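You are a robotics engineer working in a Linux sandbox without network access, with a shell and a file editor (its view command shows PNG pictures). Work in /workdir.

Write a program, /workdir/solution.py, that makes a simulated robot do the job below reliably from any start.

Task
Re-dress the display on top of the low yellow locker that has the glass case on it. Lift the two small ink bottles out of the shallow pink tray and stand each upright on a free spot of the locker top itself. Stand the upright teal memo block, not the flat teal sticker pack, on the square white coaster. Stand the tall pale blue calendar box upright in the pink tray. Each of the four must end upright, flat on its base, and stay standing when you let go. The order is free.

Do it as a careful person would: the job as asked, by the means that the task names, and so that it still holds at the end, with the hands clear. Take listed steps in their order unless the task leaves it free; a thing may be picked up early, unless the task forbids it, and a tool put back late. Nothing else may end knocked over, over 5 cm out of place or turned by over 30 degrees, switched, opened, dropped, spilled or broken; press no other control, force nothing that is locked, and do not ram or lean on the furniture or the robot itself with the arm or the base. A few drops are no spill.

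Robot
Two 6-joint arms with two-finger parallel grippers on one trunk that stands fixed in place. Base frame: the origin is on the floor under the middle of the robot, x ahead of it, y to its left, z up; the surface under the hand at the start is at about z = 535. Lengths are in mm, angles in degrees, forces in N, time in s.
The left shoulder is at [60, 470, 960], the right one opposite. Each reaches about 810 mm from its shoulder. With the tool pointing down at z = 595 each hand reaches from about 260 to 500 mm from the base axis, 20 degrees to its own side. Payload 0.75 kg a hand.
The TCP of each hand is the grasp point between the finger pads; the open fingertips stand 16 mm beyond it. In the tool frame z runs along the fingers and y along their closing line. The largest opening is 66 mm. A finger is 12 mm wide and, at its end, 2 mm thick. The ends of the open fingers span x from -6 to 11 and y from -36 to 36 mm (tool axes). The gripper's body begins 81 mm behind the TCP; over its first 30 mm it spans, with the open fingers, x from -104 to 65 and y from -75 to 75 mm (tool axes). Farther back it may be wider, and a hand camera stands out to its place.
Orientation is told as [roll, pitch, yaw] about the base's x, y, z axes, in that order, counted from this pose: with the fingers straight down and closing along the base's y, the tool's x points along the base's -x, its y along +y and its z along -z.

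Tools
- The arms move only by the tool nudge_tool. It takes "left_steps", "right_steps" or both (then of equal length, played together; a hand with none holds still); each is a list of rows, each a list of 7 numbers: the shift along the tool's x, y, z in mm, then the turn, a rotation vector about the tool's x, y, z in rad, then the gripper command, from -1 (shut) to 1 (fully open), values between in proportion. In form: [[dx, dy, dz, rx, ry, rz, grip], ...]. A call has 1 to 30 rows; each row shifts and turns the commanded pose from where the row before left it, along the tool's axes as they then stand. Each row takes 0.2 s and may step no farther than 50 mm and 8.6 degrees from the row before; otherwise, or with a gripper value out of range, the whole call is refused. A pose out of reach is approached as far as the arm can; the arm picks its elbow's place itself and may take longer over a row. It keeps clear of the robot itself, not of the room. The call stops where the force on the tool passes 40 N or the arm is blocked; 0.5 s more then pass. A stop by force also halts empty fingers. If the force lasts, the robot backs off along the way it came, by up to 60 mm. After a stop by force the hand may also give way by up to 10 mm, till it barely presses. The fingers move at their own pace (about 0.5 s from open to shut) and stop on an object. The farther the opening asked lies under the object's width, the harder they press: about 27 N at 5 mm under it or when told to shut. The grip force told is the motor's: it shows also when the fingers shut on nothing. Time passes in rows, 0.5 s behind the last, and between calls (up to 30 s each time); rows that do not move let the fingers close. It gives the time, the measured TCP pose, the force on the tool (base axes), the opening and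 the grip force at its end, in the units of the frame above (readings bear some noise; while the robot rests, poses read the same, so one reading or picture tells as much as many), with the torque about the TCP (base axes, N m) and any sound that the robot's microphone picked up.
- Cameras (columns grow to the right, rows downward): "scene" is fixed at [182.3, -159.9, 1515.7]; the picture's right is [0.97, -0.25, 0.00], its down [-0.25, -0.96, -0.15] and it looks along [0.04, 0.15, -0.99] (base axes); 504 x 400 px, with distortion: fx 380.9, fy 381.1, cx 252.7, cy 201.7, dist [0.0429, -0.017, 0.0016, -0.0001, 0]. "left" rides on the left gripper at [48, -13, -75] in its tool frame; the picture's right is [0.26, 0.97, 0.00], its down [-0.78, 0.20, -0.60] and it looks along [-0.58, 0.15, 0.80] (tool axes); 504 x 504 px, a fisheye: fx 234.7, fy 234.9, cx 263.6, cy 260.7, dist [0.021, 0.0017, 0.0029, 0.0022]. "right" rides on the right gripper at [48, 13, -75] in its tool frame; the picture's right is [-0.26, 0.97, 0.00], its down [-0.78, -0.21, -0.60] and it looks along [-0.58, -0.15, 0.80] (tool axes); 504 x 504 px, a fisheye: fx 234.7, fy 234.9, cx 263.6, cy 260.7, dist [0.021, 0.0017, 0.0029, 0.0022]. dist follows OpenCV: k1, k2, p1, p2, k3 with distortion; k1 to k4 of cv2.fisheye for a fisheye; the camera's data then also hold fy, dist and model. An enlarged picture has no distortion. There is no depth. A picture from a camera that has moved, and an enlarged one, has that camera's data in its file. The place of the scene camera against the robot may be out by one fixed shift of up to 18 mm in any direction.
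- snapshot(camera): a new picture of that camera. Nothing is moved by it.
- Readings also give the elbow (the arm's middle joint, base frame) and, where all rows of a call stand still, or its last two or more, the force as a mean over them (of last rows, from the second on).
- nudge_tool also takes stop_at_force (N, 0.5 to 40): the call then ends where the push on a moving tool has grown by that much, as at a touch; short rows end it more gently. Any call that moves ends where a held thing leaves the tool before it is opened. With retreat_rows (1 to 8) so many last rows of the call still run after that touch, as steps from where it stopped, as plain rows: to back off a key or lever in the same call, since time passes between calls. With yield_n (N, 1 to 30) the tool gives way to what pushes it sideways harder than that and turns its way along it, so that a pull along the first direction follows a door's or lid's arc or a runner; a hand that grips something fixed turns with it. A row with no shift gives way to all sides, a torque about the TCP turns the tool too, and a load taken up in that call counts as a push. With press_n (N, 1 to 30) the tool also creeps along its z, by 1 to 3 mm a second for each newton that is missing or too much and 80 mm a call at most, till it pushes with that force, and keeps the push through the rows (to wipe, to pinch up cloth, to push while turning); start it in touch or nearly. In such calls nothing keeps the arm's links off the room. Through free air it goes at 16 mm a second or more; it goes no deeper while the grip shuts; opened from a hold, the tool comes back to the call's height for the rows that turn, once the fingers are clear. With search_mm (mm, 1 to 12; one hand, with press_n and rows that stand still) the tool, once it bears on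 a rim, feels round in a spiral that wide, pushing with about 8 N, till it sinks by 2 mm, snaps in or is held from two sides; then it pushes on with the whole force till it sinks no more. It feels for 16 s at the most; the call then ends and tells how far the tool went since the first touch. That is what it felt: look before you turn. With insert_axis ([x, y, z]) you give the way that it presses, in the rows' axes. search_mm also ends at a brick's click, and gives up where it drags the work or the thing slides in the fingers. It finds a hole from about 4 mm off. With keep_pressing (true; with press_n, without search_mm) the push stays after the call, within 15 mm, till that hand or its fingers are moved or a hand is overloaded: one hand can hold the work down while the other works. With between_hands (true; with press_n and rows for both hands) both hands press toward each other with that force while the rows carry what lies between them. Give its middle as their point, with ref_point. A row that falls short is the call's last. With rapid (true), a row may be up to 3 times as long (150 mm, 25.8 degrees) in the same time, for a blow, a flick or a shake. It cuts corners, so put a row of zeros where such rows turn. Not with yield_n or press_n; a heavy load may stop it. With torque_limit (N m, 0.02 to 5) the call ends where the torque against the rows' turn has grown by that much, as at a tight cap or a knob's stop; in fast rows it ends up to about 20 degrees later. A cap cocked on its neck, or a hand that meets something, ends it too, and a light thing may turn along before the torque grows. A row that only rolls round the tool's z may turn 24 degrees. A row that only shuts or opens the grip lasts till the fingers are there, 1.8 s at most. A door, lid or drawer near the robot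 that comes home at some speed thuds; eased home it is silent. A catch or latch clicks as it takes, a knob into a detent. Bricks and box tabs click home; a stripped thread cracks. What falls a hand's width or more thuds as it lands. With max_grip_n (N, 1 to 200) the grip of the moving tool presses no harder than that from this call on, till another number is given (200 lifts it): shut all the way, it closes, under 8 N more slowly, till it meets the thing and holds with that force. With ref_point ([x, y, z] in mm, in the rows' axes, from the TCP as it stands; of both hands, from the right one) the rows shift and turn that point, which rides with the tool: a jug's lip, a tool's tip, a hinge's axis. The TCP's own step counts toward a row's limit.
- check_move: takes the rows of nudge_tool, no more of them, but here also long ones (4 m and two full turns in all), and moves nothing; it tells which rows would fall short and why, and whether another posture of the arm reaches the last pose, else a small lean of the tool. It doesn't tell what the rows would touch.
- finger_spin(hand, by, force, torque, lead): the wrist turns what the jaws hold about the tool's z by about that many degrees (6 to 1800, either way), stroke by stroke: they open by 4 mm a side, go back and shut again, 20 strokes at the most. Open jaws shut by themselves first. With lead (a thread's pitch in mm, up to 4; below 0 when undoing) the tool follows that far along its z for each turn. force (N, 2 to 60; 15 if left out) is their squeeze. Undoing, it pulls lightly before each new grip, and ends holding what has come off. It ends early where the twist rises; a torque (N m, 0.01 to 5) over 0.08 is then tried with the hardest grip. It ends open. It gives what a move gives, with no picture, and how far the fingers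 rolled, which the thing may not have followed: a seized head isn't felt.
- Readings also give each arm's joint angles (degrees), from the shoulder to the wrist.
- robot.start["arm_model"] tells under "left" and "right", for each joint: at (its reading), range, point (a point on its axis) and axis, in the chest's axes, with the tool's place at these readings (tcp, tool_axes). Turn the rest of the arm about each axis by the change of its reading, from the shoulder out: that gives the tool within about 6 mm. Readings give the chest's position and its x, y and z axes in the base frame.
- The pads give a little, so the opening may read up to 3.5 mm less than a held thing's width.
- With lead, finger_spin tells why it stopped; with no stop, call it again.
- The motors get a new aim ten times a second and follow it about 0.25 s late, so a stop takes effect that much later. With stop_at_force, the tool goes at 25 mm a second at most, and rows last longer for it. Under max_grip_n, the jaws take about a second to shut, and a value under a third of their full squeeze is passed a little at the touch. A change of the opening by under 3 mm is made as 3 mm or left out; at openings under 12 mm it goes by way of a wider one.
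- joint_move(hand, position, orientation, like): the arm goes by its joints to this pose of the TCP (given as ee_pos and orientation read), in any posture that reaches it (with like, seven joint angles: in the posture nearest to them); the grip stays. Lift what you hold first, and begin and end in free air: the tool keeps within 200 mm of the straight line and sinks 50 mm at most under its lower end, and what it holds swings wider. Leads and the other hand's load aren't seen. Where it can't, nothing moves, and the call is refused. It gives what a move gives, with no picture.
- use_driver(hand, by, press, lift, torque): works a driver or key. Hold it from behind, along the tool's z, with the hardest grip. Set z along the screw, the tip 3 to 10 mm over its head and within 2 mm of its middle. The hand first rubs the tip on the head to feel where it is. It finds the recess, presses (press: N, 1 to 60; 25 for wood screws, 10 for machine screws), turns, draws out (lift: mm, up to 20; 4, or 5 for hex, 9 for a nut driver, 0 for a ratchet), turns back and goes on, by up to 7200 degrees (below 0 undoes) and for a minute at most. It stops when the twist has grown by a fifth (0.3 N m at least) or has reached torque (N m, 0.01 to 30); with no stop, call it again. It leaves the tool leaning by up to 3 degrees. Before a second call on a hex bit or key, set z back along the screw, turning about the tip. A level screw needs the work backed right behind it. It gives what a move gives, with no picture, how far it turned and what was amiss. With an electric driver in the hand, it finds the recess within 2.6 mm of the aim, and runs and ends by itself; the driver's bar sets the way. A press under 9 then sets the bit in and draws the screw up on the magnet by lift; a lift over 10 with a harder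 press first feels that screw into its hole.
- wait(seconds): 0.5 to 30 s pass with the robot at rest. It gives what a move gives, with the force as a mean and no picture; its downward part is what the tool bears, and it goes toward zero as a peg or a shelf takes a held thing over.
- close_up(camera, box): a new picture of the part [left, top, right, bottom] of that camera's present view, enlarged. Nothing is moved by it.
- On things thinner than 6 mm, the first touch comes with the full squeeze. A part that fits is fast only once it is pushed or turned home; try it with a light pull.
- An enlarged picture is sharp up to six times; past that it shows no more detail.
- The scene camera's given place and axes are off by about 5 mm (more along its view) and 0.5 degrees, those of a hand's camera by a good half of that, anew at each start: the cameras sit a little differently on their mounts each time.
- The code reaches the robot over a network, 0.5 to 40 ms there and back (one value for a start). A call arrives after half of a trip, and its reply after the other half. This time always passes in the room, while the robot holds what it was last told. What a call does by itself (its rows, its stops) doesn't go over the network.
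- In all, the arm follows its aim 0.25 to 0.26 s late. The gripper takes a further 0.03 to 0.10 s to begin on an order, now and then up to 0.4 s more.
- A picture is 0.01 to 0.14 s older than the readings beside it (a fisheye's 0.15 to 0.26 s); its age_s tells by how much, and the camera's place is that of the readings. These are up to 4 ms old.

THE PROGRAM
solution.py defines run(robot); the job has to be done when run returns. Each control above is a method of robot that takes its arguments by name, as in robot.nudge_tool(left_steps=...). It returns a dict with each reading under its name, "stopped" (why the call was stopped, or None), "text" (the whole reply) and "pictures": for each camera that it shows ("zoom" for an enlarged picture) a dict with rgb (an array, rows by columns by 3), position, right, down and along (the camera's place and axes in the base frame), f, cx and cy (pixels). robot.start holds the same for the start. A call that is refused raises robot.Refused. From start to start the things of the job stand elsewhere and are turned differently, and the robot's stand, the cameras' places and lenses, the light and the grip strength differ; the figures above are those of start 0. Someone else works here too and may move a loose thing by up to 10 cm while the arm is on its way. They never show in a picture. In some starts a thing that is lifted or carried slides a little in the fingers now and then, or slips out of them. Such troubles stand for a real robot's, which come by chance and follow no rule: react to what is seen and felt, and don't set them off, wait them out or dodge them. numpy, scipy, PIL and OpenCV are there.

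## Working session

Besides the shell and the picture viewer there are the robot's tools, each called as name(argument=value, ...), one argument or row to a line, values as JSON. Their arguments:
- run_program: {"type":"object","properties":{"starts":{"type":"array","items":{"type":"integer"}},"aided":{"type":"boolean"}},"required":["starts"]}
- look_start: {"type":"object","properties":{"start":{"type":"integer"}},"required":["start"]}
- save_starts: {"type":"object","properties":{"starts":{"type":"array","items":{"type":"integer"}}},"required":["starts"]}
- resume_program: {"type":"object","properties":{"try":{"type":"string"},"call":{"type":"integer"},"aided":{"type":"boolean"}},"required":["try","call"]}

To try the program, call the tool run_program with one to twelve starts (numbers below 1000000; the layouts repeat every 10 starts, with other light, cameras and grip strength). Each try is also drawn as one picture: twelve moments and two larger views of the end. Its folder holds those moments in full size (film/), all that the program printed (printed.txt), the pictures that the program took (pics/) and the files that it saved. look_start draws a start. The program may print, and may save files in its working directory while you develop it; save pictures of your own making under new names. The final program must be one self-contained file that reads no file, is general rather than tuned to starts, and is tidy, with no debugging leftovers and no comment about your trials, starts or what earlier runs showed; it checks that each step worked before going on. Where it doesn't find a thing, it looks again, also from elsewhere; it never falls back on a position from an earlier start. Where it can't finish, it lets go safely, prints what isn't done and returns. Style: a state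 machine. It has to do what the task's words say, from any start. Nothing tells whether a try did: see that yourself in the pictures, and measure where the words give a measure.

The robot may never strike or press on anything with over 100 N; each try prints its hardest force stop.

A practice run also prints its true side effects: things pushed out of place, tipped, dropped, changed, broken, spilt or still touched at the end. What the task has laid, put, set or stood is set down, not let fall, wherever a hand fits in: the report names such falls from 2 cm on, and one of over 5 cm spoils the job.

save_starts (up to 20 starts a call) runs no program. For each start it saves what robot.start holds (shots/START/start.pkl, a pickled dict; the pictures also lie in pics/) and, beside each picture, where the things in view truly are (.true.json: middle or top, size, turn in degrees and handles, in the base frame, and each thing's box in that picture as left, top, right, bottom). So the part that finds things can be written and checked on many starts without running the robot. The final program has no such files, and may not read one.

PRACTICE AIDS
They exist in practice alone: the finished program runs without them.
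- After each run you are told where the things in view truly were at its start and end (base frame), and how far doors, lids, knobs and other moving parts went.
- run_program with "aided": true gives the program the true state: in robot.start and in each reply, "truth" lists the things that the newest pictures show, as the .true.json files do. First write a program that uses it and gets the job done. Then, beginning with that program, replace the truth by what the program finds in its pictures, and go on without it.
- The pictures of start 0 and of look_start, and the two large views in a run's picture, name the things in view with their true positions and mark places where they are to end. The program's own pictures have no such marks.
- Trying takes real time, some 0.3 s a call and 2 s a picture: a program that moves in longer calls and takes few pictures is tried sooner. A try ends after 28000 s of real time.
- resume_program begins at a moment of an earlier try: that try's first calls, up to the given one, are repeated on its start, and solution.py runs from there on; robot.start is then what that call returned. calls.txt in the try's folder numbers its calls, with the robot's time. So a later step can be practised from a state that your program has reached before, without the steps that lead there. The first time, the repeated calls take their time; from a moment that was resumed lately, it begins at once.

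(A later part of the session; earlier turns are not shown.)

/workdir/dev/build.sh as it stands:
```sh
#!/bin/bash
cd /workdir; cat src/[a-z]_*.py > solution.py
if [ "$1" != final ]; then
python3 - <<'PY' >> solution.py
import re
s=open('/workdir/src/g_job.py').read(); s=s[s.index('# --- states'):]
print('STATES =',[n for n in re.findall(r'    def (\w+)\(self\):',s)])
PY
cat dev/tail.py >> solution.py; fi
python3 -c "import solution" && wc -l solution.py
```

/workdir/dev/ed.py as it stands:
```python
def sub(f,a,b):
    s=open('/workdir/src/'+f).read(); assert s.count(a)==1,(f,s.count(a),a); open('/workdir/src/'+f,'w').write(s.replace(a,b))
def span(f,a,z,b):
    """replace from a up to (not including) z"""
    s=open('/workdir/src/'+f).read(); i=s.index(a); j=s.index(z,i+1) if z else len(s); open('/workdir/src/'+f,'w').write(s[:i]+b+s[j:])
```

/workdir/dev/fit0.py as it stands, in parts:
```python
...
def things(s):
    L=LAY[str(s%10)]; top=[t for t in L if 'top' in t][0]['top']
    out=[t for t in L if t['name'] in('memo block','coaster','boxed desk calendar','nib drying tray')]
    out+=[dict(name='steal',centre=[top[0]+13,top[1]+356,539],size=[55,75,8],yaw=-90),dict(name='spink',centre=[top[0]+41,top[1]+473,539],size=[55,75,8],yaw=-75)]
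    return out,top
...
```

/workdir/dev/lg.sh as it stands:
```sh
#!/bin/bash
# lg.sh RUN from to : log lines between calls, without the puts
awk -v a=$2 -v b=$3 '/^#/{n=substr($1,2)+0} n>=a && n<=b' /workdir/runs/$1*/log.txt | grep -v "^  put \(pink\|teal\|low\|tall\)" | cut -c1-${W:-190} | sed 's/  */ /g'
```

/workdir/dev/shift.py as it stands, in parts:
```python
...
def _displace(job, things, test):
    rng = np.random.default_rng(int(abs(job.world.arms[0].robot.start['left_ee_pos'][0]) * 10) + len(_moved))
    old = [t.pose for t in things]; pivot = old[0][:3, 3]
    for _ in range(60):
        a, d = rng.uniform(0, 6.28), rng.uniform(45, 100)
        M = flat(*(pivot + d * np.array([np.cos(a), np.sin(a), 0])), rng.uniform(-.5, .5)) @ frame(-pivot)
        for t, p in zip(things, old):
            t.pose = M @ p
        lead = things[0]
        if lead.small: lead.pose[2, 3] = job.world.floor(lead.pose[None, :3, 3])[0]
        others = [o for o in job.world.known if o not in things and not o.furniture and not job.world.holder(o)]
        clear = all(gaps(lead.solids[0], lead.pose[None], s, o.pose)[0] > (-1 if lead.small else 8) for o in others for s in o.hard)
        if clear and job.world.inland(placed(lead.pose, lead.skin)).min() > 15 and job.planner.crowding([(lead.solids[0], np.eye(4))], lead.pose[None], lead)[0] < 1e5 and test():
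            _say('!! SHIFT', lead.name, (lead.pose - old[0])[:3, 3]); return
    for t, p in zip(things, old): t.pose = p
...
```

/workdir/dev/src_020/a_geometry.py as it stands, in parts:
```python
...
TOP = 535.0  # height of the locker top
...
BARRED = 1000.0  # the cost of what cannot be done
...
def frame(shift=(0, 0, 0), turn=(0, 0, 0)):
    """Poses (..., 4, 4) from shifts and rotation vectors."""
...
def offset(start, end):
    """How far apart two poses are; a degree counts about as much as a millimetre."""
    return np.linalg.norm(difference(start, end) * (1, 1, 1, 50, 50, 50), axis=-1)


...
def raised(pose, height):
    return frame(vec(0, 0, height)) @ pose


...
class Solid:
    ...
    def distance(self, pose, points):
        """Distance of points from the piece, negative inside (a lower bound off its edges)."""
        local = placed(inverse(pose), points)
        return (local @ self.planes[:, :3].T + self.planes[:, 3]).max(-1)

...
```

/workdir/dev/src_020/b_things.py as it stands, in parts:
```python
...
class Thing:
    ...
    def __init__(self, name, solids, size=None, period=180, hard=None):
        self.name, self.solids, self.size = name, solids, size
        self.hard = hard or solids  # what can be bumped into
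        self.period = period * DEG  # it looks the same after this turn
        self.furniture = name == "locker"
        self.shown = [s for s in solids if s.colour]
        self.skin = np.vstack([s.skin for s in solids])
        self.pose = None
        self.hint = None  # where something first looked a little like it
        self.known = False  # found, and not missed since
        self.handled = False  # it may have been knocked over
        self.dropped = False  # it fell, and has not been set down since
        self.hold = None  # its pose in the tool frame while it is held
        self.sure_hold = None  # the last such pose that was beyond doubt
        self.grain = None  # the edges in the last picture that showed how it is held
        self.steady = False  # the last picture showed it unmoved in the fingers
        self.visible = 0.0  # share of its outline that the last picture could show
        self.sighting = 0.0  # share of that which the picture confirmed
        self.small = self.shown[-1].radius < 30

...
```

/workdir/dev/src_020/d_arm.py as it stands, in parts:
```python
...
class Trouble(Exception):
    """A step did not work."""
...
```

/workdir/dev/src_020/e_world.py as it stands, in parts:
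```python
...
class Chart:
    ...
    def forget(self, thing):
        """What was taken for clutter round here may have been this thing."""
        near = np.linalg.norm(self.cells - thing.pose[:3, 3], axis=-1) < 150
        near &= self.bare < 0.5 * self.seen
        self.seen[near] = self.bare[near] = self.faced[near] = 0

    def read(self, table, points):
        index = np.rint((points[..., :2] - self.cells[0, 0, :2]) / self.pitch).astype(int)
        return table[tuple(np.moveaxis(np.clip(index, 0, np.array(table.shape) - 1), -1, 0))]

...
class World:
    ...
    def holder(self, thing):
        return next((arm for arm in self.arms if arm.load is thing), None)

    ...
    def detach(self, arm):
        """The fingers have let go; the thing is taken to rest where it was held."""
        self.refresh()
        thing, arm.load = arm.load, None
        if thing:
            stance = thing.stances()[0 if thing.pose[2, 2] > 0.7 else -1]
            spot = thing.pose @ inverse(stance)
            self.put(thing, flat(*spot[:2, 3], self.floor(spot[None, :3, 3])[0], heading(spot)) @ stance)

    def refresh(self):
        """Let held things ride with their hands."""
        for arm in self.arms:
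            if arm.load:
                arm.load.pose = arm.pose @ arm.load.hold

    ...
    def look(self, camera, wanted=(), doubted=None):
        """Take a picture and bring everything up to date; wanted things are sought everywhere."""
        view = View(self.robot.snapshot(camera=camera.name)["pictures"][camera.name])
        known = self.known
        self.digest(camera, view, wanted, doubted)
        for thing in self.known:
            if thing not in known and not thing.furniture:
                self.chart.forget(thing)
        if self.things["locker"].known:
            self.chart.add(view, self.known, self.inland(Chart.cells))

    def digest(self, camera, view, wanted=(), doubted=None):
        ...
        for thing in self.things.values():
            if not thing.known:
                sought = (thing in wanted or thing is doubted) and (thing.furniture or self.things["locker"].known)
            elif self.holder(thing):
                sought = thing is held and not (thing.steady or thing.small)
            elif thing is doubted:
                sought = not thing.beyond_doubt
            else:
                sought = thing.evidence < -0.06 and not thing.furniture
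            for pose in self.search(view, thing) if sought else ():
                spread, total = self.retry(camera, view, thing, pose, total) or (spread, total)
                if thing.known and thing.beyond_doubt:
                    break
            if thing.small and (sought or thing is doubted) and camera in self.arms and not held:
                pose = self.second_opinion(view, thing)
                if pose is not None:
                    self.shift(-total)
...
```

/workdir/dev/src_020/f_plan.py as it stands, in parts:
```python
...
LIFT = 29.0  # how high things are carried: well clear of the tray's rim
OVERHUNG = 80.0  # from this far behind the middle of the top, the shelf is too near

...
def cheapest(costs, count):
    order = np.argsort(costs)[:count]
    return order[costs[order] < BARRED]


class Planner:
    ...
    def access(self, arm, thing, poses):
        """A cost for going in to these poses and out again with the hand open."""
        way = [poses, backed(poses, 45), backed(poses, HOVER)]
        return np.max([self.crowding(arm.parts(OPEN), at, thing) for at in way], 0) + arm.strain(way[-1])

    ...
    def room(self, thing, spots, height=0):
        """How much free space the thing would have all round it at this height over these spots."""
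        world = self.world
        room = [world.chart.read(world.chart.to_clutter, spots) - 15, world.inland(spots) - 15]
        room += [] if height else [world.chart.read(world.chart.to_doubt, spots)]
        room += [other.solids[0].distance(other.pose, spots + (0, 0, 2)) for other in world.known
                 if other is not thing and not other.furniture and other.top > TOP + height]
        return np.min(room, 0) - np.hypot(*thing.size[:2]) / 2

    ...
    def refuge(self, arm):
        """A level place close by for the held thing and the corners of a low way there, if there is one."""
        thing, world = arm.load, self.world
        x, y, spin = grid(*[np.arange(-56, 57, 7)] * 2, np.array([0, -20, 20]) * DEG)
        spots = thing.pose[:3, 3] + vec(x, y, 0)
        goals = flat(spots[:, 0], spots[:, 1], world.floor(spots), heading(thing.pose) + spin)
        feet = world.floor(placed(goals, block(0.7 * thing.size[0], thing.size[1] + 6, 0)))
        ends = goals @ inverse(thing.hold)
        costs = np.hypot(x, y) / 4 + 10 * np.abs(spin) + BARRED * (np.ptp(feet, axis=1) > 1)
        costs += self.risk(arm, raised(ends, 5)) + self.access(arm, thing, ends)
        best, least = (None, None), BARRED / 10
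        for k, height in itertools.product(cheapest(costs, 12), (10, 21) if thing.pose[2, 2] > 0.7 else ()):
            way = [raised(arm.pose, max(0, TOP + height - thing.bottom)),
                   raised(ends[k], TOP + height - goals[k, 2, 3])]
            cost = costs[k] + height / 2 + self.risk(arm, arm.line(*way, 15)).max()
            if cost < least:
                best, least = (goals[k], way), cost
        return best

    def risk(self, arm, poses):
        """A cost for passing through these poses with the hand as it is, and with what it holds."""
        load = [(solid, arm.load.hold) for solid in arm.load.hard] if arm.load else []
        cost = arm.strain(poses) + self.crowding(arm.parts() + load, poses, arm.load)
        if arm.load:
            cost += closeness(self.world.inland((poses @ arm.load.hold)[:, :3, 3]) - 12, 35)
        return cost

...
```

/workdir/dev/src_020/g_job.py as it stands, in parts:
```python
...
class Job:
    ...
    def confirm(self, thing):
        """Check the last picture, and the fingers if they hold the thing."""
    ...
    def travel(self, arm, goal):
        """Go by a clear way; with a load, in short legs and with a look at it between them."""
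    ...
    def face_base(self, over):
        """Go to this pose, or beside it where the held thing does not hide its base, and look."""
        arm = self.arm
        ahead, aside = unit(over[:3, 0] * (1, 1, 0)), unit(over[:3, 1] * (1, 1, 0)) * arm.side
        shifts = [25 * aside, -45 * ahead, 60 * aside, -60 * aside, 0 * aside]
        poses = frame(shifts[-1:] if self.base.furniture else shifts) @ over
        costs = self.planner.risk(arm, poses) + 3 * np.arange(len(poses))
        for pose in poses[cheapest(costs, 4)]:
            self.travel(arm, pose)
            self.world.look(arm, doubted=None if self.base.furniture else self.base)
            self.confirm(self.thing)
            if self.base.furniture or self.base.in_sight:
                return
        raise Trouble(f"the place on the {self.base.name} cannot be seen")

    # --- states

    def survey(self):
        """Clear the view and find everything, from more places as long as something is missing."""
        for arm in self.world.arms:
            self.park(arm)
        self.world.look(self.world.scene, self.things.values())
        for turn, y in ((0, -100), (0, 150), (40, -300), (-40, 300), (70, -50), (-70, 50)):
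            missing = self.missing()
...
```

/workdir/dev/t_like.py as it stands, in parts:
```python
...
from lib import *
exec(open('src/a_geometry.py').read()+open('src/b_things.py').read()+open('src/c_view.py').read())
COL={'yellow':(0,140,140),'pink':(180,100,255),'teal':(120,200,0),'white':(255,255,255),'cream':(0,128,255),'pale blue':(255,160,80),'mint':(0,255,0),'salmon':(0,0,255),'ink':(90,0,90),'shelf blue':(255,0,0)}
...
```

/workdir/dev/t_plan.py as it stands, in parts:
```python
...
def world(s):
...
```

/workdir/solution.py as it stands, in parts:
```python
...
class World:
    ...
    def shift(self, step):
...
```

View /workdir/view/o.png

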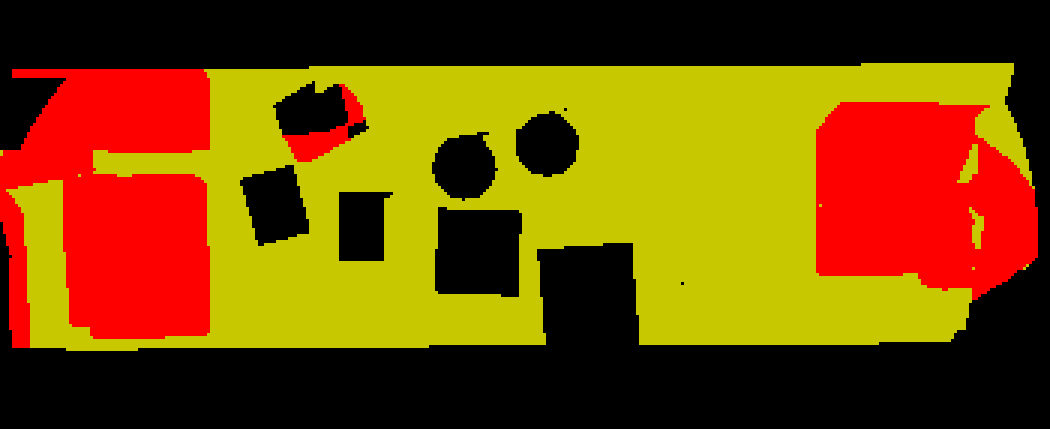

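```bash
cd /workdir && python3 - <<'E'
exec(open('dev/ed.py').read())
sub('b_things.py','''        self.handled = False  # it may''','''        self.astray = False  # its place was seen empty, so it may be anywhere near by
        self.handled = False  # it may''')
sub('e_world.py','''        known = self.known
        self.digest(camera, view, wanted, doubted)
        for thing in self.known:
            if thing not in known and not thing.furniture:
                self.chart.forget(thing)
''','''        self.refresh()
        before = {thing: thing.pose for thing in self.known}
        self.digest(camera, view, wanted, doubted)
        for thing in self.known:
            if not (thing.furniture or self.holder(thing)):
                thing.astray = not thing.in_sight and (thing.astray or (thing is doubted and thing.evidence < -0.08))
                if thing not in before or offset(before[thing], thing.pose) > 20:
                    self.chart.forget(thing)
''')
sub('e_world.py','''                sought = thing.evidence < -0.06 and not thing.furniture''','''                sought = (thing.astray or thing.evidence < -0.06) and not thing.furniture''')
sub('f_plan.py','''        room += [other.solids[0].distance(other.pose, spots + (0, 0, 2)) for other in world.known
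                 if other''','''        room += [other.solids[0].distance(other.pose, spots + (0, 0, 2)) - STRAY * other.astray
                 for other in world.known if other''')
sub('f_plan.py','''        costs += self.risk(arm, raised(ends, 5)) + self.access(arm, thing, ends)
''','''        costs += self.risk(arm, raised(ends, 5)) + self.access(arm, thing, ends)
        if any(other.astray for other in world.known):
            costs += BARRED * (self.room(thing, spots * (1, 1, 0) + (0, 0, TOP)) < 0)
''')
sub('f_plan.py','''OVERHUNG = 80.0''','''STRAY = 80.0  # kept free round the old place of a thing that has gone astray
OVERHUNG = 80.0''')
span('g_job.py','''        shifts = [25 * aside,''','''    # --- states''','''        shifts = [25 * aside, -45 * ahead, 60 * aside, -60 * aside, 0 * aside, 130 * aside, -130 * aside]
        poses = over[None] if self.base.furniture else frame(shifts) @ over
        costs = self.planner.risk(arm, poses) + 3 * np.arange(len(poses))
        for pose in poses[cheapest(costs, 7)]:
            self.travel(arm, pose)
            self.world.look(arm, doubted=None if self.base.furniture else self.base)
            self.confirm(self.thing)
            if self.base.astray:
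                self.world.look(self.world.scene, doubted=self.base)
            if self.base.furniture or self.base.in_sight:
                return
        raise Trouble(f"the place on the {self.base.name} cannot be seen")

''')
E
grep -n "def offset" -A12 src/a_geometry.py; sed -n 1,200p src/a_geometry.py | head -0
```

```text
102:def offset(start, end):
103-    """How far apart two poses are; a degree counts about as much as a millimetre."""
104-    return np.linalg.norm(difference(start, end) * (1, 1, 1, 50, 50, 50), axis=-1)
105-
106-
107-def unlike(poses, apart):
108-    """The numbers of the poses that are this far apart from all that were taken before them."""
109-    taken, left = [], np.arange(len(poses))
110-    while len(left):
111-        taken.append(left[0])
112-        left = left[offset(poses[left[0]], poses[left]) > apart]
113-    return taken
114-
```

```bash
cd /workdir && cat src/a_geometry.py
```

```text
"""Re-dress the display on the yellow locker.

The arms read their own pose only roughly, so every picture is matched against
the outlines of the known things: one filter keeps the poses of the things and
the errors of the cameras. A state machine then moves one thing at a time and
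looks again after every step. Lengths are in mm, angles in rad.
"""
import itertools

import cv2
import numpy as np
from scipy.spatial import ConvexHull
from scipy.spatial.transform import Rotation

TOP = 535.0  # height of the locker top
DEG = np.pi / 180
TOOL_DOWN = np.diag([-1.0, 1.0, -1.0, 1.0])
HANDS = ("left", "right")
BARRED = 1000.0  # the cost of what cannot be done


# ------------------------------------------------------------------ geometry

def frame(shift=(0, 0, 0), turn=(0, 0, 0)):
    """Poses (..., 4, 4) from shifts and rotation vectors."""
    shift, turn = np.broadcast_arrays(np.asarray(shift, float), np.asarray(turn, float))
    pose = np.zeros(shift.shape[:-1] + (4, 4))
    rotation = Rotation.from_rotvec(turn.reshape(-1, 3).copy()).as_matrix()
    pose[..., :3, :3] = rotation.reshape(shift.shape + (3,))
    pose[..., :3, 3] = shift
    pose[..., 3, 3] = 1
    return pose


def vec(x, y, z):
    return np.stack(np.broadcast_arrays(x, y, z), -1).astype(float)


def flat(x, y, z, yaw):
    """Level poses."""
    return frame(vec(x, y, z), vec(0, 0, yaw))


def heading(pose):
    return np.arctan2(pose[1, 0], pose[0, 0])


def grid(*axes):
    """All combinations of the given values, one flat array for each."""
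    return [a.ravel() for a in np.meshgrid(*axes, indexing="ij")]


def unit(v):
    return v / (np.linalg.norm(v, axis=-1, keepdims=True) + 1e-12)


def ramp(x, zero, one):
    return np.clip((x - zero) / (one - zero), 0, 1)


def closeness(gap, wanted):
    """A cost that grows as a gap shrinks below the wanted one, and bars a touch."""
    return 8 * ramp(gap, wanted, 0) ** 2 + 40 * ramp(gap, wanted / 2, 0) ** 2 + BARRED * (gap < 2) * (1.1 - gap / 20)


def turned(pose, vectors):
    return vectors @ np.swapaxes(pose[..., :3, :3], -1, -2)


def placed(pose, points):
    return turned(pose, points) + pose[..., None, :3, 3]


def inverse(pose):
    back = np.zeros_like(pose)
    back[..., :3, :3] = np.swapaxes(pose[..., :3, :3], -1, -2)
    back[..., :3, 3] = -(back[..., :3, :3] @ pose[..., :3, 3:])[..., 0]
    back[..., 3, 3] = 1
    return back


def nudged(pose, step):
    """The pose shifted by step[:3] and turned about its own origin by step[3:] (base axes)."""
    step = np.asarray(step, float)
    new = frame(turn=step[..., 3:]) @ pose
    new[..., :3, 3] = pose[..., :3, 3] + step[..., :3]
    return new


def difference(start, end):
    """The step that nudged() needs to get from start to end."""
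    rotation = end[..., :3, :3] @ np.swapaxes(start[..., :3, :3], -1, -2)
    turn = Rotation.from_matrix(rotation.reshape(-1, 3, 3)).as_rotvec().reshape(rotation.shape[:-1])
    return np.concatenate([end[..., :3, 3] - start[..., :3, 3], turn], -1)


def leverage(pose, points, directions):
    """How far each part of such a step moves these points along these directions."""
    return np.c_[directions, np.cross(points - pose[:3, 3], directions)]


def offset(start, end):
    """How far apart two poses are; a degree counts about as much as a millimetre."""
    return np.linalg.norm(difference(start, end) * (1, 1, 1, 50, 50, 50), axis=-1)


def unlike(poses, apart):
    """The numbers of the poses that are this far apart from all that were taken before them."""
    taken, left = [], np.arange(len(poses))
    while len(left):
        taken.append(left[0])
        left = left[offset(poses[left[0]], poses[left]) > apart]
    return taken


def between(start, end, spin, shares):
    """Poses along the straight line from start to end that turn by spin about the vertical."""
    rest = difference(start, nudged(end, (0, 0, 0, 0, 0, -spin)))
    return nudged(nudged(start, shares[:, None] * rest), shares[:, None] * (0, 0, 0, 0, 0, spin))


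def raised(pose, height):
    return frame(vec(0, 0, height)) @ pose


def block(x, y, z):
    """Corners of a box; each argument is a (low, high) pair or a centred size."""
    spans = [(-s / 2, s / 2) if np.isscalar(s) else s for s in (x, y, z)]
    return np.array(list(itertools.product(*spans)), float)


def drum(radius, low, high):
    angle, z = grid(np.arange(12) * 30 * DEG, [low, high])
    return vec(radius * np.cos(angle), radius * np.sin(angle), z)


class Solid:
    """A convex piece. One with a colour shows in pictures; one without is clear glass or robot."""

    def __init__(self, corners, colour=None, pitch=11.0, keep=None, roughness=0.4):
        hull = ConvexHull(corners)
        self.corners, self.colour, self.pitch, self.roughness = corners, colour, pitch, roughness
        self.centre = corners.mean(0)
        self.radius = np.linalg.norm(corners - self.centre, axis=1).max()
        self.planes = np.unique(hull.equations.round(5) + 0.0, axis=0)
        points, tangents, faces = [], [], []
        for i, others in enumerate(hull.neighbors):
            for j in others[others > i]:
                normals = hull.equations[[i, j], :3]
                a, b = corners[np.intersect1d(hull.simplices[i], hull.simplices[j])]
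                if normals[0] @ normals[1] > 0.9999 or (keep and not keep(a, b)):
                    continue
                count = max(1, round(np.linalg.norm(b - a) / pitch))
                points += [a + (b - a) * (k + 0.5) / count for k in range(count)]
                tangents += [unit(b - a)] * count
                faces += [normals] * count
        self.points, self.tangents, self.faces = map(np.array, (points, tangents, faces))
        self.skin = np.vstack([corners, self.points])

    def outline(self, pose, eye):
        """Edge points, their outward directions as seen from eye, and which lie on the silhouette."""
        points = placed(pose, self.points)
        sight = points - eye
        first, second = (turned(pose, self.faces[:, k]) for k in (0, 1))
        rim = ((first * sight).sum(-1) < 0) != ((second * sight).sum(-1) < 0)
        outward = unit(np.cross(turned(pose, self.tangents), sight))
        outward *= np.sign((outward * (first + second)).sum(-1, keepdims=True))
        return points, outward, rim

    def distance(self, pose, points):
        """Distance of points from the piece, negative inside (a lower bound off its edges)."""
        local = placed(inverse(pose), points)
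        return (local @ self.planes[:, :3].T + self.planes[:, 3]).max(-1)

    def hides(self, pose, eye, points, grow=0.0):
        """Which points cannot be seen from eye for this piece."""
        back = inverse(pose)
        start, end = (placed(back, p) @ self.planes[:, :3].T + self.planes[:, 3] - grow
                      for p in (eye[None], points))
        share = start / (start - end + 1e-12)
        enter = np.where(start > 0, np.where(end < 0, share, 2), 0).max(-1)
        leave = np.where((start <= 0) & (end > 0), share, 1).min(-1)
        return enter < leave


class Glossy(Solid):
    """A dark box under glass. A face that mirrors the ground looks like it, but for its border."""

    def outline(self, pose, eye):
        points = placed(pose, self.points)
        sight, ray = points - eye, unit(placed(pose, self.centre[None]) - eye)
        normals = np.array([turned(pose, self.faces[:, k]) for k in (0, 1)])
        front, facing = (normals * sight).sum(-1) < 0, -(normals * ray).sum(-1)
        dark = front & ((facing > 0.75) | (ray[..., 2] + 2 * facing * normals[..., 2] > -0.3))
        face, other = np.where(dark[0, ..., None], normals, normals[::-1])
        outward = unit(np.cross(turned(pose, self.tangents), sight))
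        outward *= np.sign((outward * other).sum(-1, keepdims=True))
        return points - 3 * face * front.all(0)[..., None], outward, dark[0] != dark[1]
```

```bash
cd /workdir && python3 - <<'E'
s=open('dev/shift.py').read()
s=s.replace("a, d = rng.uniform(0, 6.28), rng.uniform(45, 100)","a, d = rng.uniform(0, 6.28), rng.uniform(25 if things[0].small else 45, 100)")
s=s.replace("        if clear and job.world","        if lead.small: clear = clear and lead.pose[2, 3] > TOP + 2\n        if clear and job.world")
open('dev/shift.py','w').write(s)
E
dev/build.sh && cat dev/shift.py >> solution.py && python3 -c "import solution"
```

```text
1856 solution.py
```

run_program(
  starts=[80,81,83,87,89,82],
  aided=true,
)

```text
start 80: the program ran to its end; ended at 335 s after 177 calls; force stops 0; side effects: none; picture: runs/022_start80/film.png
truly, at the start (base frame, mm): ink bottle middle [375.0, -190.0, 567.0], turned -166.0 degrees; near locker top top [370.0, -190.0, 535.0], turned -90.0 degrees; ink bottle middle [357.0, -122.0, 567.0], turned -166.0 degrees; memo block middle [470.0, 173.0, 585.0], turned 67.0 degrees; coaster middle [270.0, 66.0, 537.0], turned -160.0 degrees; boxed desk calendar middle [297.0, -354.0, 590.0], turned 4.0 degrees; nib drying tray middle [366.0, -156.0, 542.0], turned -76.0 degrees; wooden bookmark middle [470.0, 35.0, 640.0], turned -90.0 degrees; candy pouch middle [605.0, -262.0, 750.0], turned -91.0 degrees; wooden bookmark middle [473.0, 35.0, 640.0], turned -90.0 degrees; wooden bookmark middle [476.0, 35.0, 640.0], turned -90.0 degrees; potted plant middle [598.0, -288.0, 1022.0], turned 61.0 degrees; display glass middle [460.0, 35.0, 600.0], turned 0.0 degrees; candy pouch middle [671.0, -267.0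, 750.0], turned -91.0 degrees; sticker pack middle [383.0, 166.0, 539.0], turned -90.0 degrees; wooden bookmark middle [519.0, -74.0, 633.0], turned -90.0 degrees
truly, at the end (base frame, mm): ink bottle middle [451.0, -354.0, 563.0], turned -45.0 degrees; near locker top top [370.0, -190.0, 535.0], turned -90.0 degrees; ink bottle middle [467.0, -272.0, 563.0], turned 164.0 degrees; memo block middle [270.0, 64.0, 589.0], turned 20.0 degrees; coaster middle [270.0, 66.0, 537.0], turned -160.0 degrees; boxed desk calendar middle [367.0, -154.0, 594.0], turned 105.0 degrees; nib drying tray middle [366.0, -156.0, 542.0], turned -76.0 degrees; guest book middle [340.0, 450.0, 559.0], turned -86.0 degrees; enamel pin box middle [360.0, -490.0, 554.0], turned -91.0 degrees; glass display case lid middle [409.0, -630.0, 633.0], turned to -0.0 degrees (shut 0.0, open 100.0); guest book middle [340.0, 450.0, 543.0], turned -90.0 degrees; enamel pin box middle [440.0, -490.0, 574.0], turned -88.0 degrees; enamel pin box middle [390.0, -580.0, 571.0], turned -85.0 degrees; prompt card deck middle [530.0, 425.0, 589.0], turned -90.0 degrees; glass display case middle [410.0, -630.0, 582.0], turned -90.0 degrees; prompt card deck middle [530.0, 515.0, 589.0], turned -90.0 degrees
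truly, parts that move: glass display case lid turns from 0 (shut) to 100 (open) degrees: -0 at the start, -0 to -0 on the way, -0 at the end; near locker second door turns from 0 (shut) to 105 (open) degrees: 0 at the start, 0 to 0 on the way, 0 at the end; near locker third door turns from 0 (shut) to 105 (open) degrees: 0 at the start, 0 to 0 on the way, 0 at the end

start 81: the program ran to its end; ended at 611 s after 323 calls; force stops 0; side effects: none; picture: runs/022_start81/film.png
truly, at the start (base frame, mm): ink bottle middle [381.0, -101.0, 567.0], turned -131.0 degrees; near locker top top [420.0, -140.0, 535.0], turned -90.0 degrees; ink bottle middle [329.0, -55.0, 567.0], turned -131.0 degrees; memo block middle [538.0, 235.0, 585.0], turned 161.0 degrees; coaster middle [315.0, 111.0, 537.0], turned 70.0 degrees; boxed desk calendar middle [477.0, -250.0, 590.0], turned 158.0 degrees; nib drying tray middle [355.0, -78.0, 542.0], turned -41.0 degrees; candy pouch middle [655.0, -212.0, 750.0], turned -91.0 degrees; candy pouch middle [654.0, -84.0, 750.0], turned -89.0 degrees; candy pouch middle [721.0, -217.0, 750.0], turned -91.0 degrees; wooden bookmark middle [520.0, 85.0, 640.0], turned -90.0 degrees; wooden bookmark middle [523.0, 85.0, 640.0], turned -90.0 degrees; wooden bookmark middle [526.0, 85.0, 640.0], turned -90.0 degrees; wooden bookmark middle [569.0, -24.0, 633.0], turned -90.0 degrees; wooden bookmark middle [571.0, -24.0, 632.0], turned -90.0 degrees; wooden bookmark middle [574.0, -24.0, 633.0], turned -90.0 degrees
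truly, at the end (base frame, mm): ink bottle middle [335.0, -263.0, 563.0], turned 54.0 degrees; near locker top top [420.0, -140.0, 535.0], turned -90.0 degrees; ink bottle middle [447.0, -266.0, 563.0], turned 134.0 degrees; memo block middle [314.0, 110.0, 589.0], turned -110.0 degrees; coaster middle [316.0, 110.0, 537.0], turned 70.0 degrees; boxed desk calendar middle [356.0, -76.0, 594.0], turned 139.0 degrees; nib drying tray middle [355.0, -78.0, 542.0], turned -41.0 degrees; glass display case lid middle [459.0, -580.0, 633.0], turned to -0.0 degrees (shut 0.0, open 100.0); guest book middle [390.0, 500.0, 559.0], turned -86.0 degrees; enamel pin box middle [410.0, -440.0, 554.0], turned -91.0 degrees; enamel pin box middle [440.0, -530.0, 571.0], turned -85.0 degrees; guest book middle [390.0, 500.0, 543.0], turned -90.0 degrees; enamel pin box middle [490.0, -440.0, 574.0], turned -88.0 degrees; glass display case middle [460.0, -580.0, 582.0], turned -90.0 degrees; sticker pack middle [461.0, 333.0, 539.0], turned -75.0 degrees; prompt card deck middle [580.0, 475.0, 589.0], turned -90.0 degrees
truly, parts that move: glass display case lid turns from 0 (shut) to 100 (open) degrees: -0 at the start, -0 to -0 on the way, -0 at the end; near locker second door turns from 0 (shut) to 105 (open) degrees: 0 at the start, 0 to 0 on the way, 0 at the end; near locker third door turns from 0 (shut) to 105 (open) degrees: 0 at the start, 0 to 0 on the way, 0 at the end; near locker third latch turns from 90 (shut) to 0 (open) degrees: 0 at the start, 0 to 0 on the way, 0 at the end; near locker fourth latch turns from 90 (shut) to 0 (open) degrees: 0 at the start, 0 to 0 on the way, 0 at the end
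approach: the black-capped bottle is not seen where it should be
approach: the white-capped bottle is not seen where it should be
No safe grasp for the white-capped bottle as it is seen to stand.
No safe grasp for the white-capped bottle as it is seen to stand.
No safe grasp for the white-capped bottle as it is seen to stand.
lift: the memo block does not sit in the fingers as it did
set_down: the left hand is held back
No safe grasp for the white-capped bottle as it is seen to stand.
No safe grasp for the white-capped bottle as it is seen to stand.

start 83: the program ran to its end; ended at 413 s after 228 calls; force stops 0; side effects: none; picture: runs/022_start83/film.png
truly, at the start (base frame, mm): ink bottle middle [293.0, -82.0, 567.0], turned 95.0 degrees; near locker top top [420.0, -140.0, 535.0], turned -90.0 degrees; ink bottle middle [363.0, -76.0, 567.0], turned 95.0 degrees; memo block middle [556.0, 268.0, 585.0], turned -60.0 degrees; coaster middle [398.0, 67.0, 537.0], turned -93.0 degrees; boxed desk calendar middle [421.0, -223.0, 590.0], turned -171.0 degrees; nib drying tray middle [328.0, -79.0, 542.0], turned -175.0 degrees; wooden bookmark middle [520.0, 85.0, 640.0], turned -90.0 degrees; wooden bookmark middle [523.0, 85.0, 640.0], turned -90.0 degrees; wooden bookmark middle [526.0, 85.0, 640.0], turned -90.0 degrees; display glass middle [510.0, 85.0, 600.0], turned 0.0 degrees; wooden bookmark middle [569.0, -24.0, 633.0], turned -90.0 degrees; wooden bookmark middle [571.0, -24.0, 632.0], turned -90.0 degrees; candy pouch middle [655.0, -212.0, 750.0], turned -91.0 degrees; wooden bookmark middle [574.0, -24.0, 633.0], turned -90.0 degrees; candy pouch middle [654.0, -84.0, 750.0], turned -89.0 degrees
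truly, at the end (base frame, mm): ink bottle middle [325.0, -320.0, 563.0], turned 4.0 degrees; near locker top top [420.0, -140.0, 535.0], turned -90.0 degrees; ink bottle middle [487.0, -319.0, 563.0], turned -24.0 degrees; memo block middle [400.0, 64.0, 589.0], turned -92.0 degrees; coaster middle [398.0, 67.0, 537.0], turned -93.0 degrees; boxed desk calendar middle [329.0, -77.0, 594.0], turned -175.0 degrees; nib drying tray middle [328.0, -79.0, 542.0], turned -175.0 degrees; glass display case lid middle [459.0, -580.0, 633.0], turned to -0.0 degrees (shut 0.0, open 100.0); guest book middle [390.0, 500.0, 559.0], turned -86.0 degrees; enamel pin box middle [410.0, -440.0, 554.0], turned -91.0 degrees; guest book middle [390.0, 500.0, 543.0], turned -90.0 degrees; enamel pin box middle [440.0, -530.0, 571.0], turned -85.0 degrees; enamel pin box middle [490.0, -440.0, 574.0], turned -88.0 degrees; glass display case middle [460.0, -580.0, 582.0], turned -90.0 degrees; sticker pack middle [461.0, 333.0, 539.0], turned -75.0 degrees; prompt card deck middle [580.0, 475.0, 589.0], turned -90.0 degrees
truly, parts that move: glass display case lid turns from 0 (shut) to 100 (open) degrees: -0 at the start, -0 to -0 on the way, -0 at the end; near locker second door turns from 0 (shut) to 105 (open) degrees: 0 at the start, 0 to 0 on the way, 0 at the end; near locker third door turns from 0 (shut) to 105 (open) degrees: 0 at the start, 0 to 0 on the way, 0 at the end; near locker third latch turns from 90 (shut) to 0 (open) degrees: 0 at the start, 0 to 0 on the way, 0 at the end
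No safe grasp for the white-capped bottle as it is seen to stand.
carry: the calendar box does not sit in the fingers as it did
carry: the calendar box does not sit in the fingers as it did
approach: the memo block is not seen where it should be

start 87: the program ran to its end; ended at 291 s after 168 calls; force stops 0; side effects: none; picture: runs/022_start87/film.png
truly, at the start (base frame, mm): ink bottle middle [493.0, -204.0, 567.0], turned -107.0 degrees; near locker top top [370.0, -190.0, 535.0], turned -90.0 degrees; ink bottle middle [425.0, -184.0, 567.0], turned -107.0 degrees; memo block middle [505.0, 268.0, 585.0], turned -82.0 degrees; coaster middle [262.0, 7.0, 537.0], turned 61.0 degrees; boxed desk calendar middle [314.0, -291.0, 590.0], turned 110.0 degrees; nib drying tray middle [459.0, -194.0, 542.0], turned -17.0 degrees; wooden bookmark middle [470.0, 35.0, 640.0], turned -90.0 degrees; wooden bookmark middle [473.0, 35.0, 640.0], turned -90.0 degrees; wooden bookmark middle [476.0, 35.0, 640.0], turned -90.0 degrees; display glass middle [460.0, 35.0, 600.0], turned 0.0 degrees; candy pouch middle [605.0, -262.0, 750.0], turned -91.0 degrees; sticker pack middle [383.0, 166.0, 539.0], turned -90.0 degrees; wooden bookmark middle [519.0, -74.0, 633.0], turned -90.0 degrees; wooden bookmark middle [521.0, -74.0, 632.0], turned -90.0 degrees; wooden bookmark middle [524.0, -74.0, 633.0], turned -90.0 degrees
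truly, at the end (base frame, mm): ink bottle middle [474.0, -339.0, 563.0], turned -137.0 degrees; near locker top top [370.0, -190.0, 535.0], turned -90.0 degrees; ink bottle middle [314.0, -151.0, 563.0], turned -137.0 degrees; memo block middle [264.0, 4.0, 589.0], turned -119.0 degrees; coaster middle [262.0, 7.0, 537.0], turned 61.0 degrees; boxed desk calendar middle [460.0, -192.0, 594.0], turned 163.0 degrees; nib drying tray middle [459.0, -194.0, 542.0], turned -17.0 degrees; guest book middle [340.0, 450.0, 559.0], turned -86.0 degrees; guest book middle [340.0, 450.0, 543.0], turned -90.0 degrees; enamel pin box middle [360.0, -490.0, 554.0], turned -91.0 degrees; enamel pin box middle [440.0, -490.0, 574.0], turned -88.0 degrees; glass display case lid middle [409.0, -630.0, 633.0], turned to -0.0 degrees (shut 0.0, open 100.0); enamel pin box middle [390.0, -580.0, 571.0], turned -85.0 degrees; prompt card deck middle [530.0, 425.0, 589.0], turned -90.0 degrees; prompt card deck middle [530.0, 515.0, 589.0], turned -90.0 degrees; candy pouch middle [605.0, -262.0, 750.0], turned -91.0 degrees
truly, parts that move: glass display case lid turns from 0 (shut) to 100 (open) degrees: -0 at the start, -0 to -0 on the way, -0 at the end; near locker second door turns from 0 (shut) to 105 (open) degrees: 0 at the start, 0 to 0 on the way, 0 at the end; near locker third door turns from 0 (shut) to 105 (open) degrees: 0 at the start, 0 to 0 on the way, 0 at the end

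start 89: the program ran to its end; ended at 402 s after 223 calls; force stops 0; side effects: none; picture: runs/022_start89/film.png
truly, at the start (base frame, mm): ink bottle middle [319.0, -79.0, 567.0], turned 110.0 degrees; near locker top top [420.0, -140.0, 535.0], turned -90.0 degrees; ink bottle middle [385.0, -55.0, 567.0], turned 110.0 degrees; memo block middle [552.0, 197.0, 585.0], turned 29.0 degrees; coaster middle [361.0, 82.0, 537.0], turned -10.0 degrees; boxed desk calendar middle [530.0, -156.0, 590.0], turned 84.0 degrees; nib drying tray middle [352.0, -67.0, 542.0], turned -160.0 degrees; wooden bookmark middle [520.0, 85.0, 640.0], turned -90.0 degrees; wooden bookmark middle [523.0, 85.0, 640.0], turned -90.0 degrees; wooden bookmark middle [526.0, 85.0, 640.0], turned -90.0 degrees; candy pouch middle [655.0, -212.0, 750.0], turned -91.0 degrees; display glass middle [510.0, 85.0, 600.0], turned 0.0 degrees; candy pouch middle [654.0, -84.0, 750.0], turned -89.0 degrees; wooden bookmark middle [569.0, -24.0, 633.0], turned -90.0 degrees; wooden bookmark middle [571.0, -24.0, 632.0], turned -90.0 degrees; wooden bookmark middle [574.0, -24.0, 633.0], turned -90.0 degrees
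truly, at the end (base frame, mm): ink bottle middle [438.0, -248.0, 563.0], turned 82.0 degrees; near locker top top [420.0, -140.0, 535.0], turned -90.0 degrees; ink bottle middle [342.0, -214.0, 563.0], turned 20.0 degrees; memo block middle [362.0, 83.0, 589.0], turned 32.0 degrees; coaster middle [361.0, 82.0, 537.0], turned -10.0 degrees; boxed desk calendar middle [351.0, -64.0, 594.0], turned 20.0 degrees; nib drying tray middle [352.0, -67.0, 542.0], turned -160.0 degrees; glass display case lid middle [459.0, -580.0, 633.0], turned to -0.0 degrees (shut 0.0, open 100.0); guest book middle [390.0, 500.0, 559.0], turned -86.0 degrees; enamel pin box middle [410.0, -440.0, 554.0], turned -91.0 degrees; guest book middle [390.0, 500.0, 543.0], turned -90.0 degrees; enamel pin box middle [440.0, -530.0, 571.0], turned -85.0 degrees; enamel pin box middle [490.0, -440.0, 574.0], turned -88.0 degrees; glass display case middle [460.0, -580.0, 582.0], turned -90.0 degrees; sticker pack middle [461.0, 333.0, 539.0], turned -75.0 degrees; prompt card deck middle [580.0, 475.0, 589.0], turned -90.0 degrees
truly, parts that move: glass display case lid turns from 0 (shut) to 100 (open) degrees: -0 at the start, -0 to -0 on the way, -0 at the end; near locker second door turns from 0 (shut) to 105 (open) degrees: 0 at the start, 0 to 0 on the way, 0 at the end; near locker third door turns from 0 (shut) to 105 (open) degrees: 0 at the start, 0 to 0 on the way, 0 at the end
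carry: the calendar box does not sit in the fingers as it did
carry: the left arm stopped: stopped in row 6 (left hand): the held thing left the tool; the commanded pose is now the measured one

start 82: the program ran to its end; ended at 313 s after 172 calls; force stops 0; side effects: none; picture: runs/022_start82/film.png
truly, at the start (base frame, mm): ink bottle middle [312.0, -107.0, 567.0], turned 162.0 degrees; near locker top top [420.0, -140.0, 535.0], turned -90.0 degrees; ink bottle middle [334.0, -41.0, 567.0], turned 162.0 degrees; memo block middle [564.0, 337.0, 585.0], turned 5.0 degrees; coaster middle [351.0, 83.0, 537.0], turned -100.0 degrees; boxed desk calendar middle [365.0, -242.0, 590.0], turned 119.0 degrees; nib drying tray middle [323.0, -74.0, 542.0], turned -108.0 degrees; wooden bookmark middle [520.0, 85.0, 640.0], turned -90.0 degrees; wooden bookmark middle [523.0, 85.0, 640.0], turned -90.0 degrees; wooden bookmark middle [526.0, 85.0, 640.0], turned -90.0 degrees; candy pouch middle [655.0, -212.0, 750.0], turned -91.0 degrees; display glass middle [510.0, 85.0, 600.0], turned 0.0 degrees; candy pouch middle [654.0, -84.0, 750.0], turned -89.0 degrees; wooden bookmark middle [569.0, -24.0, 633.0], turned -90.0 degrees; sticker pack middle [433.0, 216.0, 539.0], turned -90.0 degrees; candy pouch middle [721.0, -217.0, 750.0], turned -91.0 degrees
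truly, at the end (base frame, mm): ink bottle middle [493.0, -270.0, 563.0], turned -140.0 degrees; near locker top top [420.0, -140.0, 535.0], turned -90.0 degrees; ink bottle middle [463.0, -163.0, 563.0], turned 102.0 degrees; memo block middle [352.0, 82.0, 589.0], turned -10.0 degrees; coaster middle [353.0, 80.0, 537.0], turned -100.0 degrees; boxed desk calendar middle [325.0, -73.0, 594.0], turned 73.0 degrees; nib drying tray middle [323.0, -74.0, 542.0], turned -108.0 degrees; glass display case lid middle [459.0, -580.0, 633.0], turned to -0.0 degrees (shut 0.0, open 100.0); guest book middle [390.0, 500.0, 559.0], turned -86.0 degrees; enamel pin box middle [410.0, -440.0, 554.0], turned -91.0 degrees; guest book middle [390.0, 500.0, 543.0], turned -90.0 degrees; enamel pin box middle [440.0, -530.0, 571.0], turned -85.0 degrees; enamel pin box middle [490.0, -440.0, 574.0], turned -88.0 degrees; glass display case middle [460.0, -580.0, 582.0], turned -90.0 degrees; sticker pack middle [461.0, 333.0, 539.0], turned -75.0 degrees; enamel pin box middle [420.0, -630.0, 546.0], turned -96.0 degrees
truly, parts that move: glass display case lid turns from 0 (shut) to 100 (open) degrees: -0 at the start, -0 to -0 on the way, -0 at the end; near locker second door turns from 0 (shut) to 105 (open) degrees: 0 at the start, 0 to 0 on the way, 0 at the end; near locker third door turns from 0 (shut) to 105 (open) degrees: 0 at the start, 0 to 0 on the way, 0 at the end
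```

```bash
cd /workdir && ls runs | tail -3 && cp -r src dev/src_022 && W=170 dev/lg.sh '022*81' 0 400 | grep -n "!!\|^pick" | head -50
```

```text
022_start83
022_start87
022_start89
15:pick black-capped bottle 0.5s cost 52.2 right at [ 413.2 -106.2 539. ] tool z [0.18, 0.1, -0.98] q [ 46.2 10.3 63.2 -9.2 28.7 -65.5]
16:!! SHIFT tray [56. -8.2 0. ]
18:pick black-capped bottle 0.5s cost 52.2 right at [ 413.2 -106.2 539. ] tool z [0.18, 0.1, -0.98] q [ 46.2 10.3 63.2 -9.2 28.7 -65.5]
30:!! approach: the black-capped bottle is not seen where it should be
46:pick white-capped bottle 0.8s cost 21.1 right at [345.1 -96.7 539. ] tool z [0.1, -0.03, -0.99] q [ 52.1 10.8 65.1 -10.2 37.5 -101.9]
47:!! SHIFT white-capped bottle [-25.7 2.9 0.1]
49:pick white-capped bottle 0.8s cost 21.1 right at [345.1 -96.7 539. ] tool z [0.1, -0.03, -0.99] q [ 52.1 10.8 65.1 -10.2 37.5 -101.9]
54:!! approach: the white-capped bottle is not seen where it should be
68:pick white-capped bottle 0.9s cost 22.3 right at [369.7 -97.7 539.1] tool z [0.05, 0.05, -1.0] q [ 48.2 10.3 63.6 -0.5 36.2 -90. ]
145:pick black-capped bottle 0.7s cost 11.2 right at [317.3 -53. 539.1] tool z [0.13, 0.16, -0.98] q [57.5 12.4 70.7 -4.2 22.4 10.1]
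213:pick white-capped bottle 0.4s cost 1000.0
214:!! No safe grasp for the white-capped bottle as it is seen to stand.
215:pick black-capped bottle 0.6s cost 7.6 right at [ 273.4 -317.7 535. ] tool z [0.19, -0.36, -0.91] q [ 49.2 16. 106.6 -71.1 26.7 0.3]
264:pick white-capped bottle 0.4s cost 1000.0
265:!! No safe grasp for the white-capped bottle as it is seen to stand.
266:pick calendar box 0.4s cost 1.9 right at [ 468. -247.7 535.1] tool z [-0.1, 0.04, -0.99] q [ 25.1 15.3 63.6 5.5 49.3 -137.8]
286:!! SHIFT tray [ 61. -24.9 0. ]
337:pick white-capped bottle 0.3s cost 1000.0
338:!! No safe grasp for the white-capped bottle as it is seen to stand.
339:pick memo block 0.4s cost 6.0 left at [526.5 239.8 535.4] tool z [0.2, -0.07, -0.98] q [-26. 12.7 61.5 3.3 29.3 -10.3]
363:!! lift: the memo block does not sit in the fingers as it did
371:!! set_down: the left hand is held back
388:pick white-capped bottle 0.4s cost 1000.0
389:!! No safe grasp for the white-capped bottle as it is seen to stand.
390:pick memo block 0.4s cost 10.2 left at [534.1 240.2 535. ] tool z [0.31, -0.03, -0.95] q [-26.5 13.3 64.2 12.3 24.4 152.2]
409:!! SHIFT coaster [ 68.3 -55.6 0. ]
488:pick white-capped bottle 0.3s cost 1000.0
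489:!! No safe grasp for the white-capped bottle as it is seen to stand.
507:pick white-capped bottle 0.7s cost 15.3 right at [ 345.2 -315.3 535. ] tool z [0.03, -0.22, -0.98] q [ 33.7 17.9 96. -33.4 23.5 -14.1]
```

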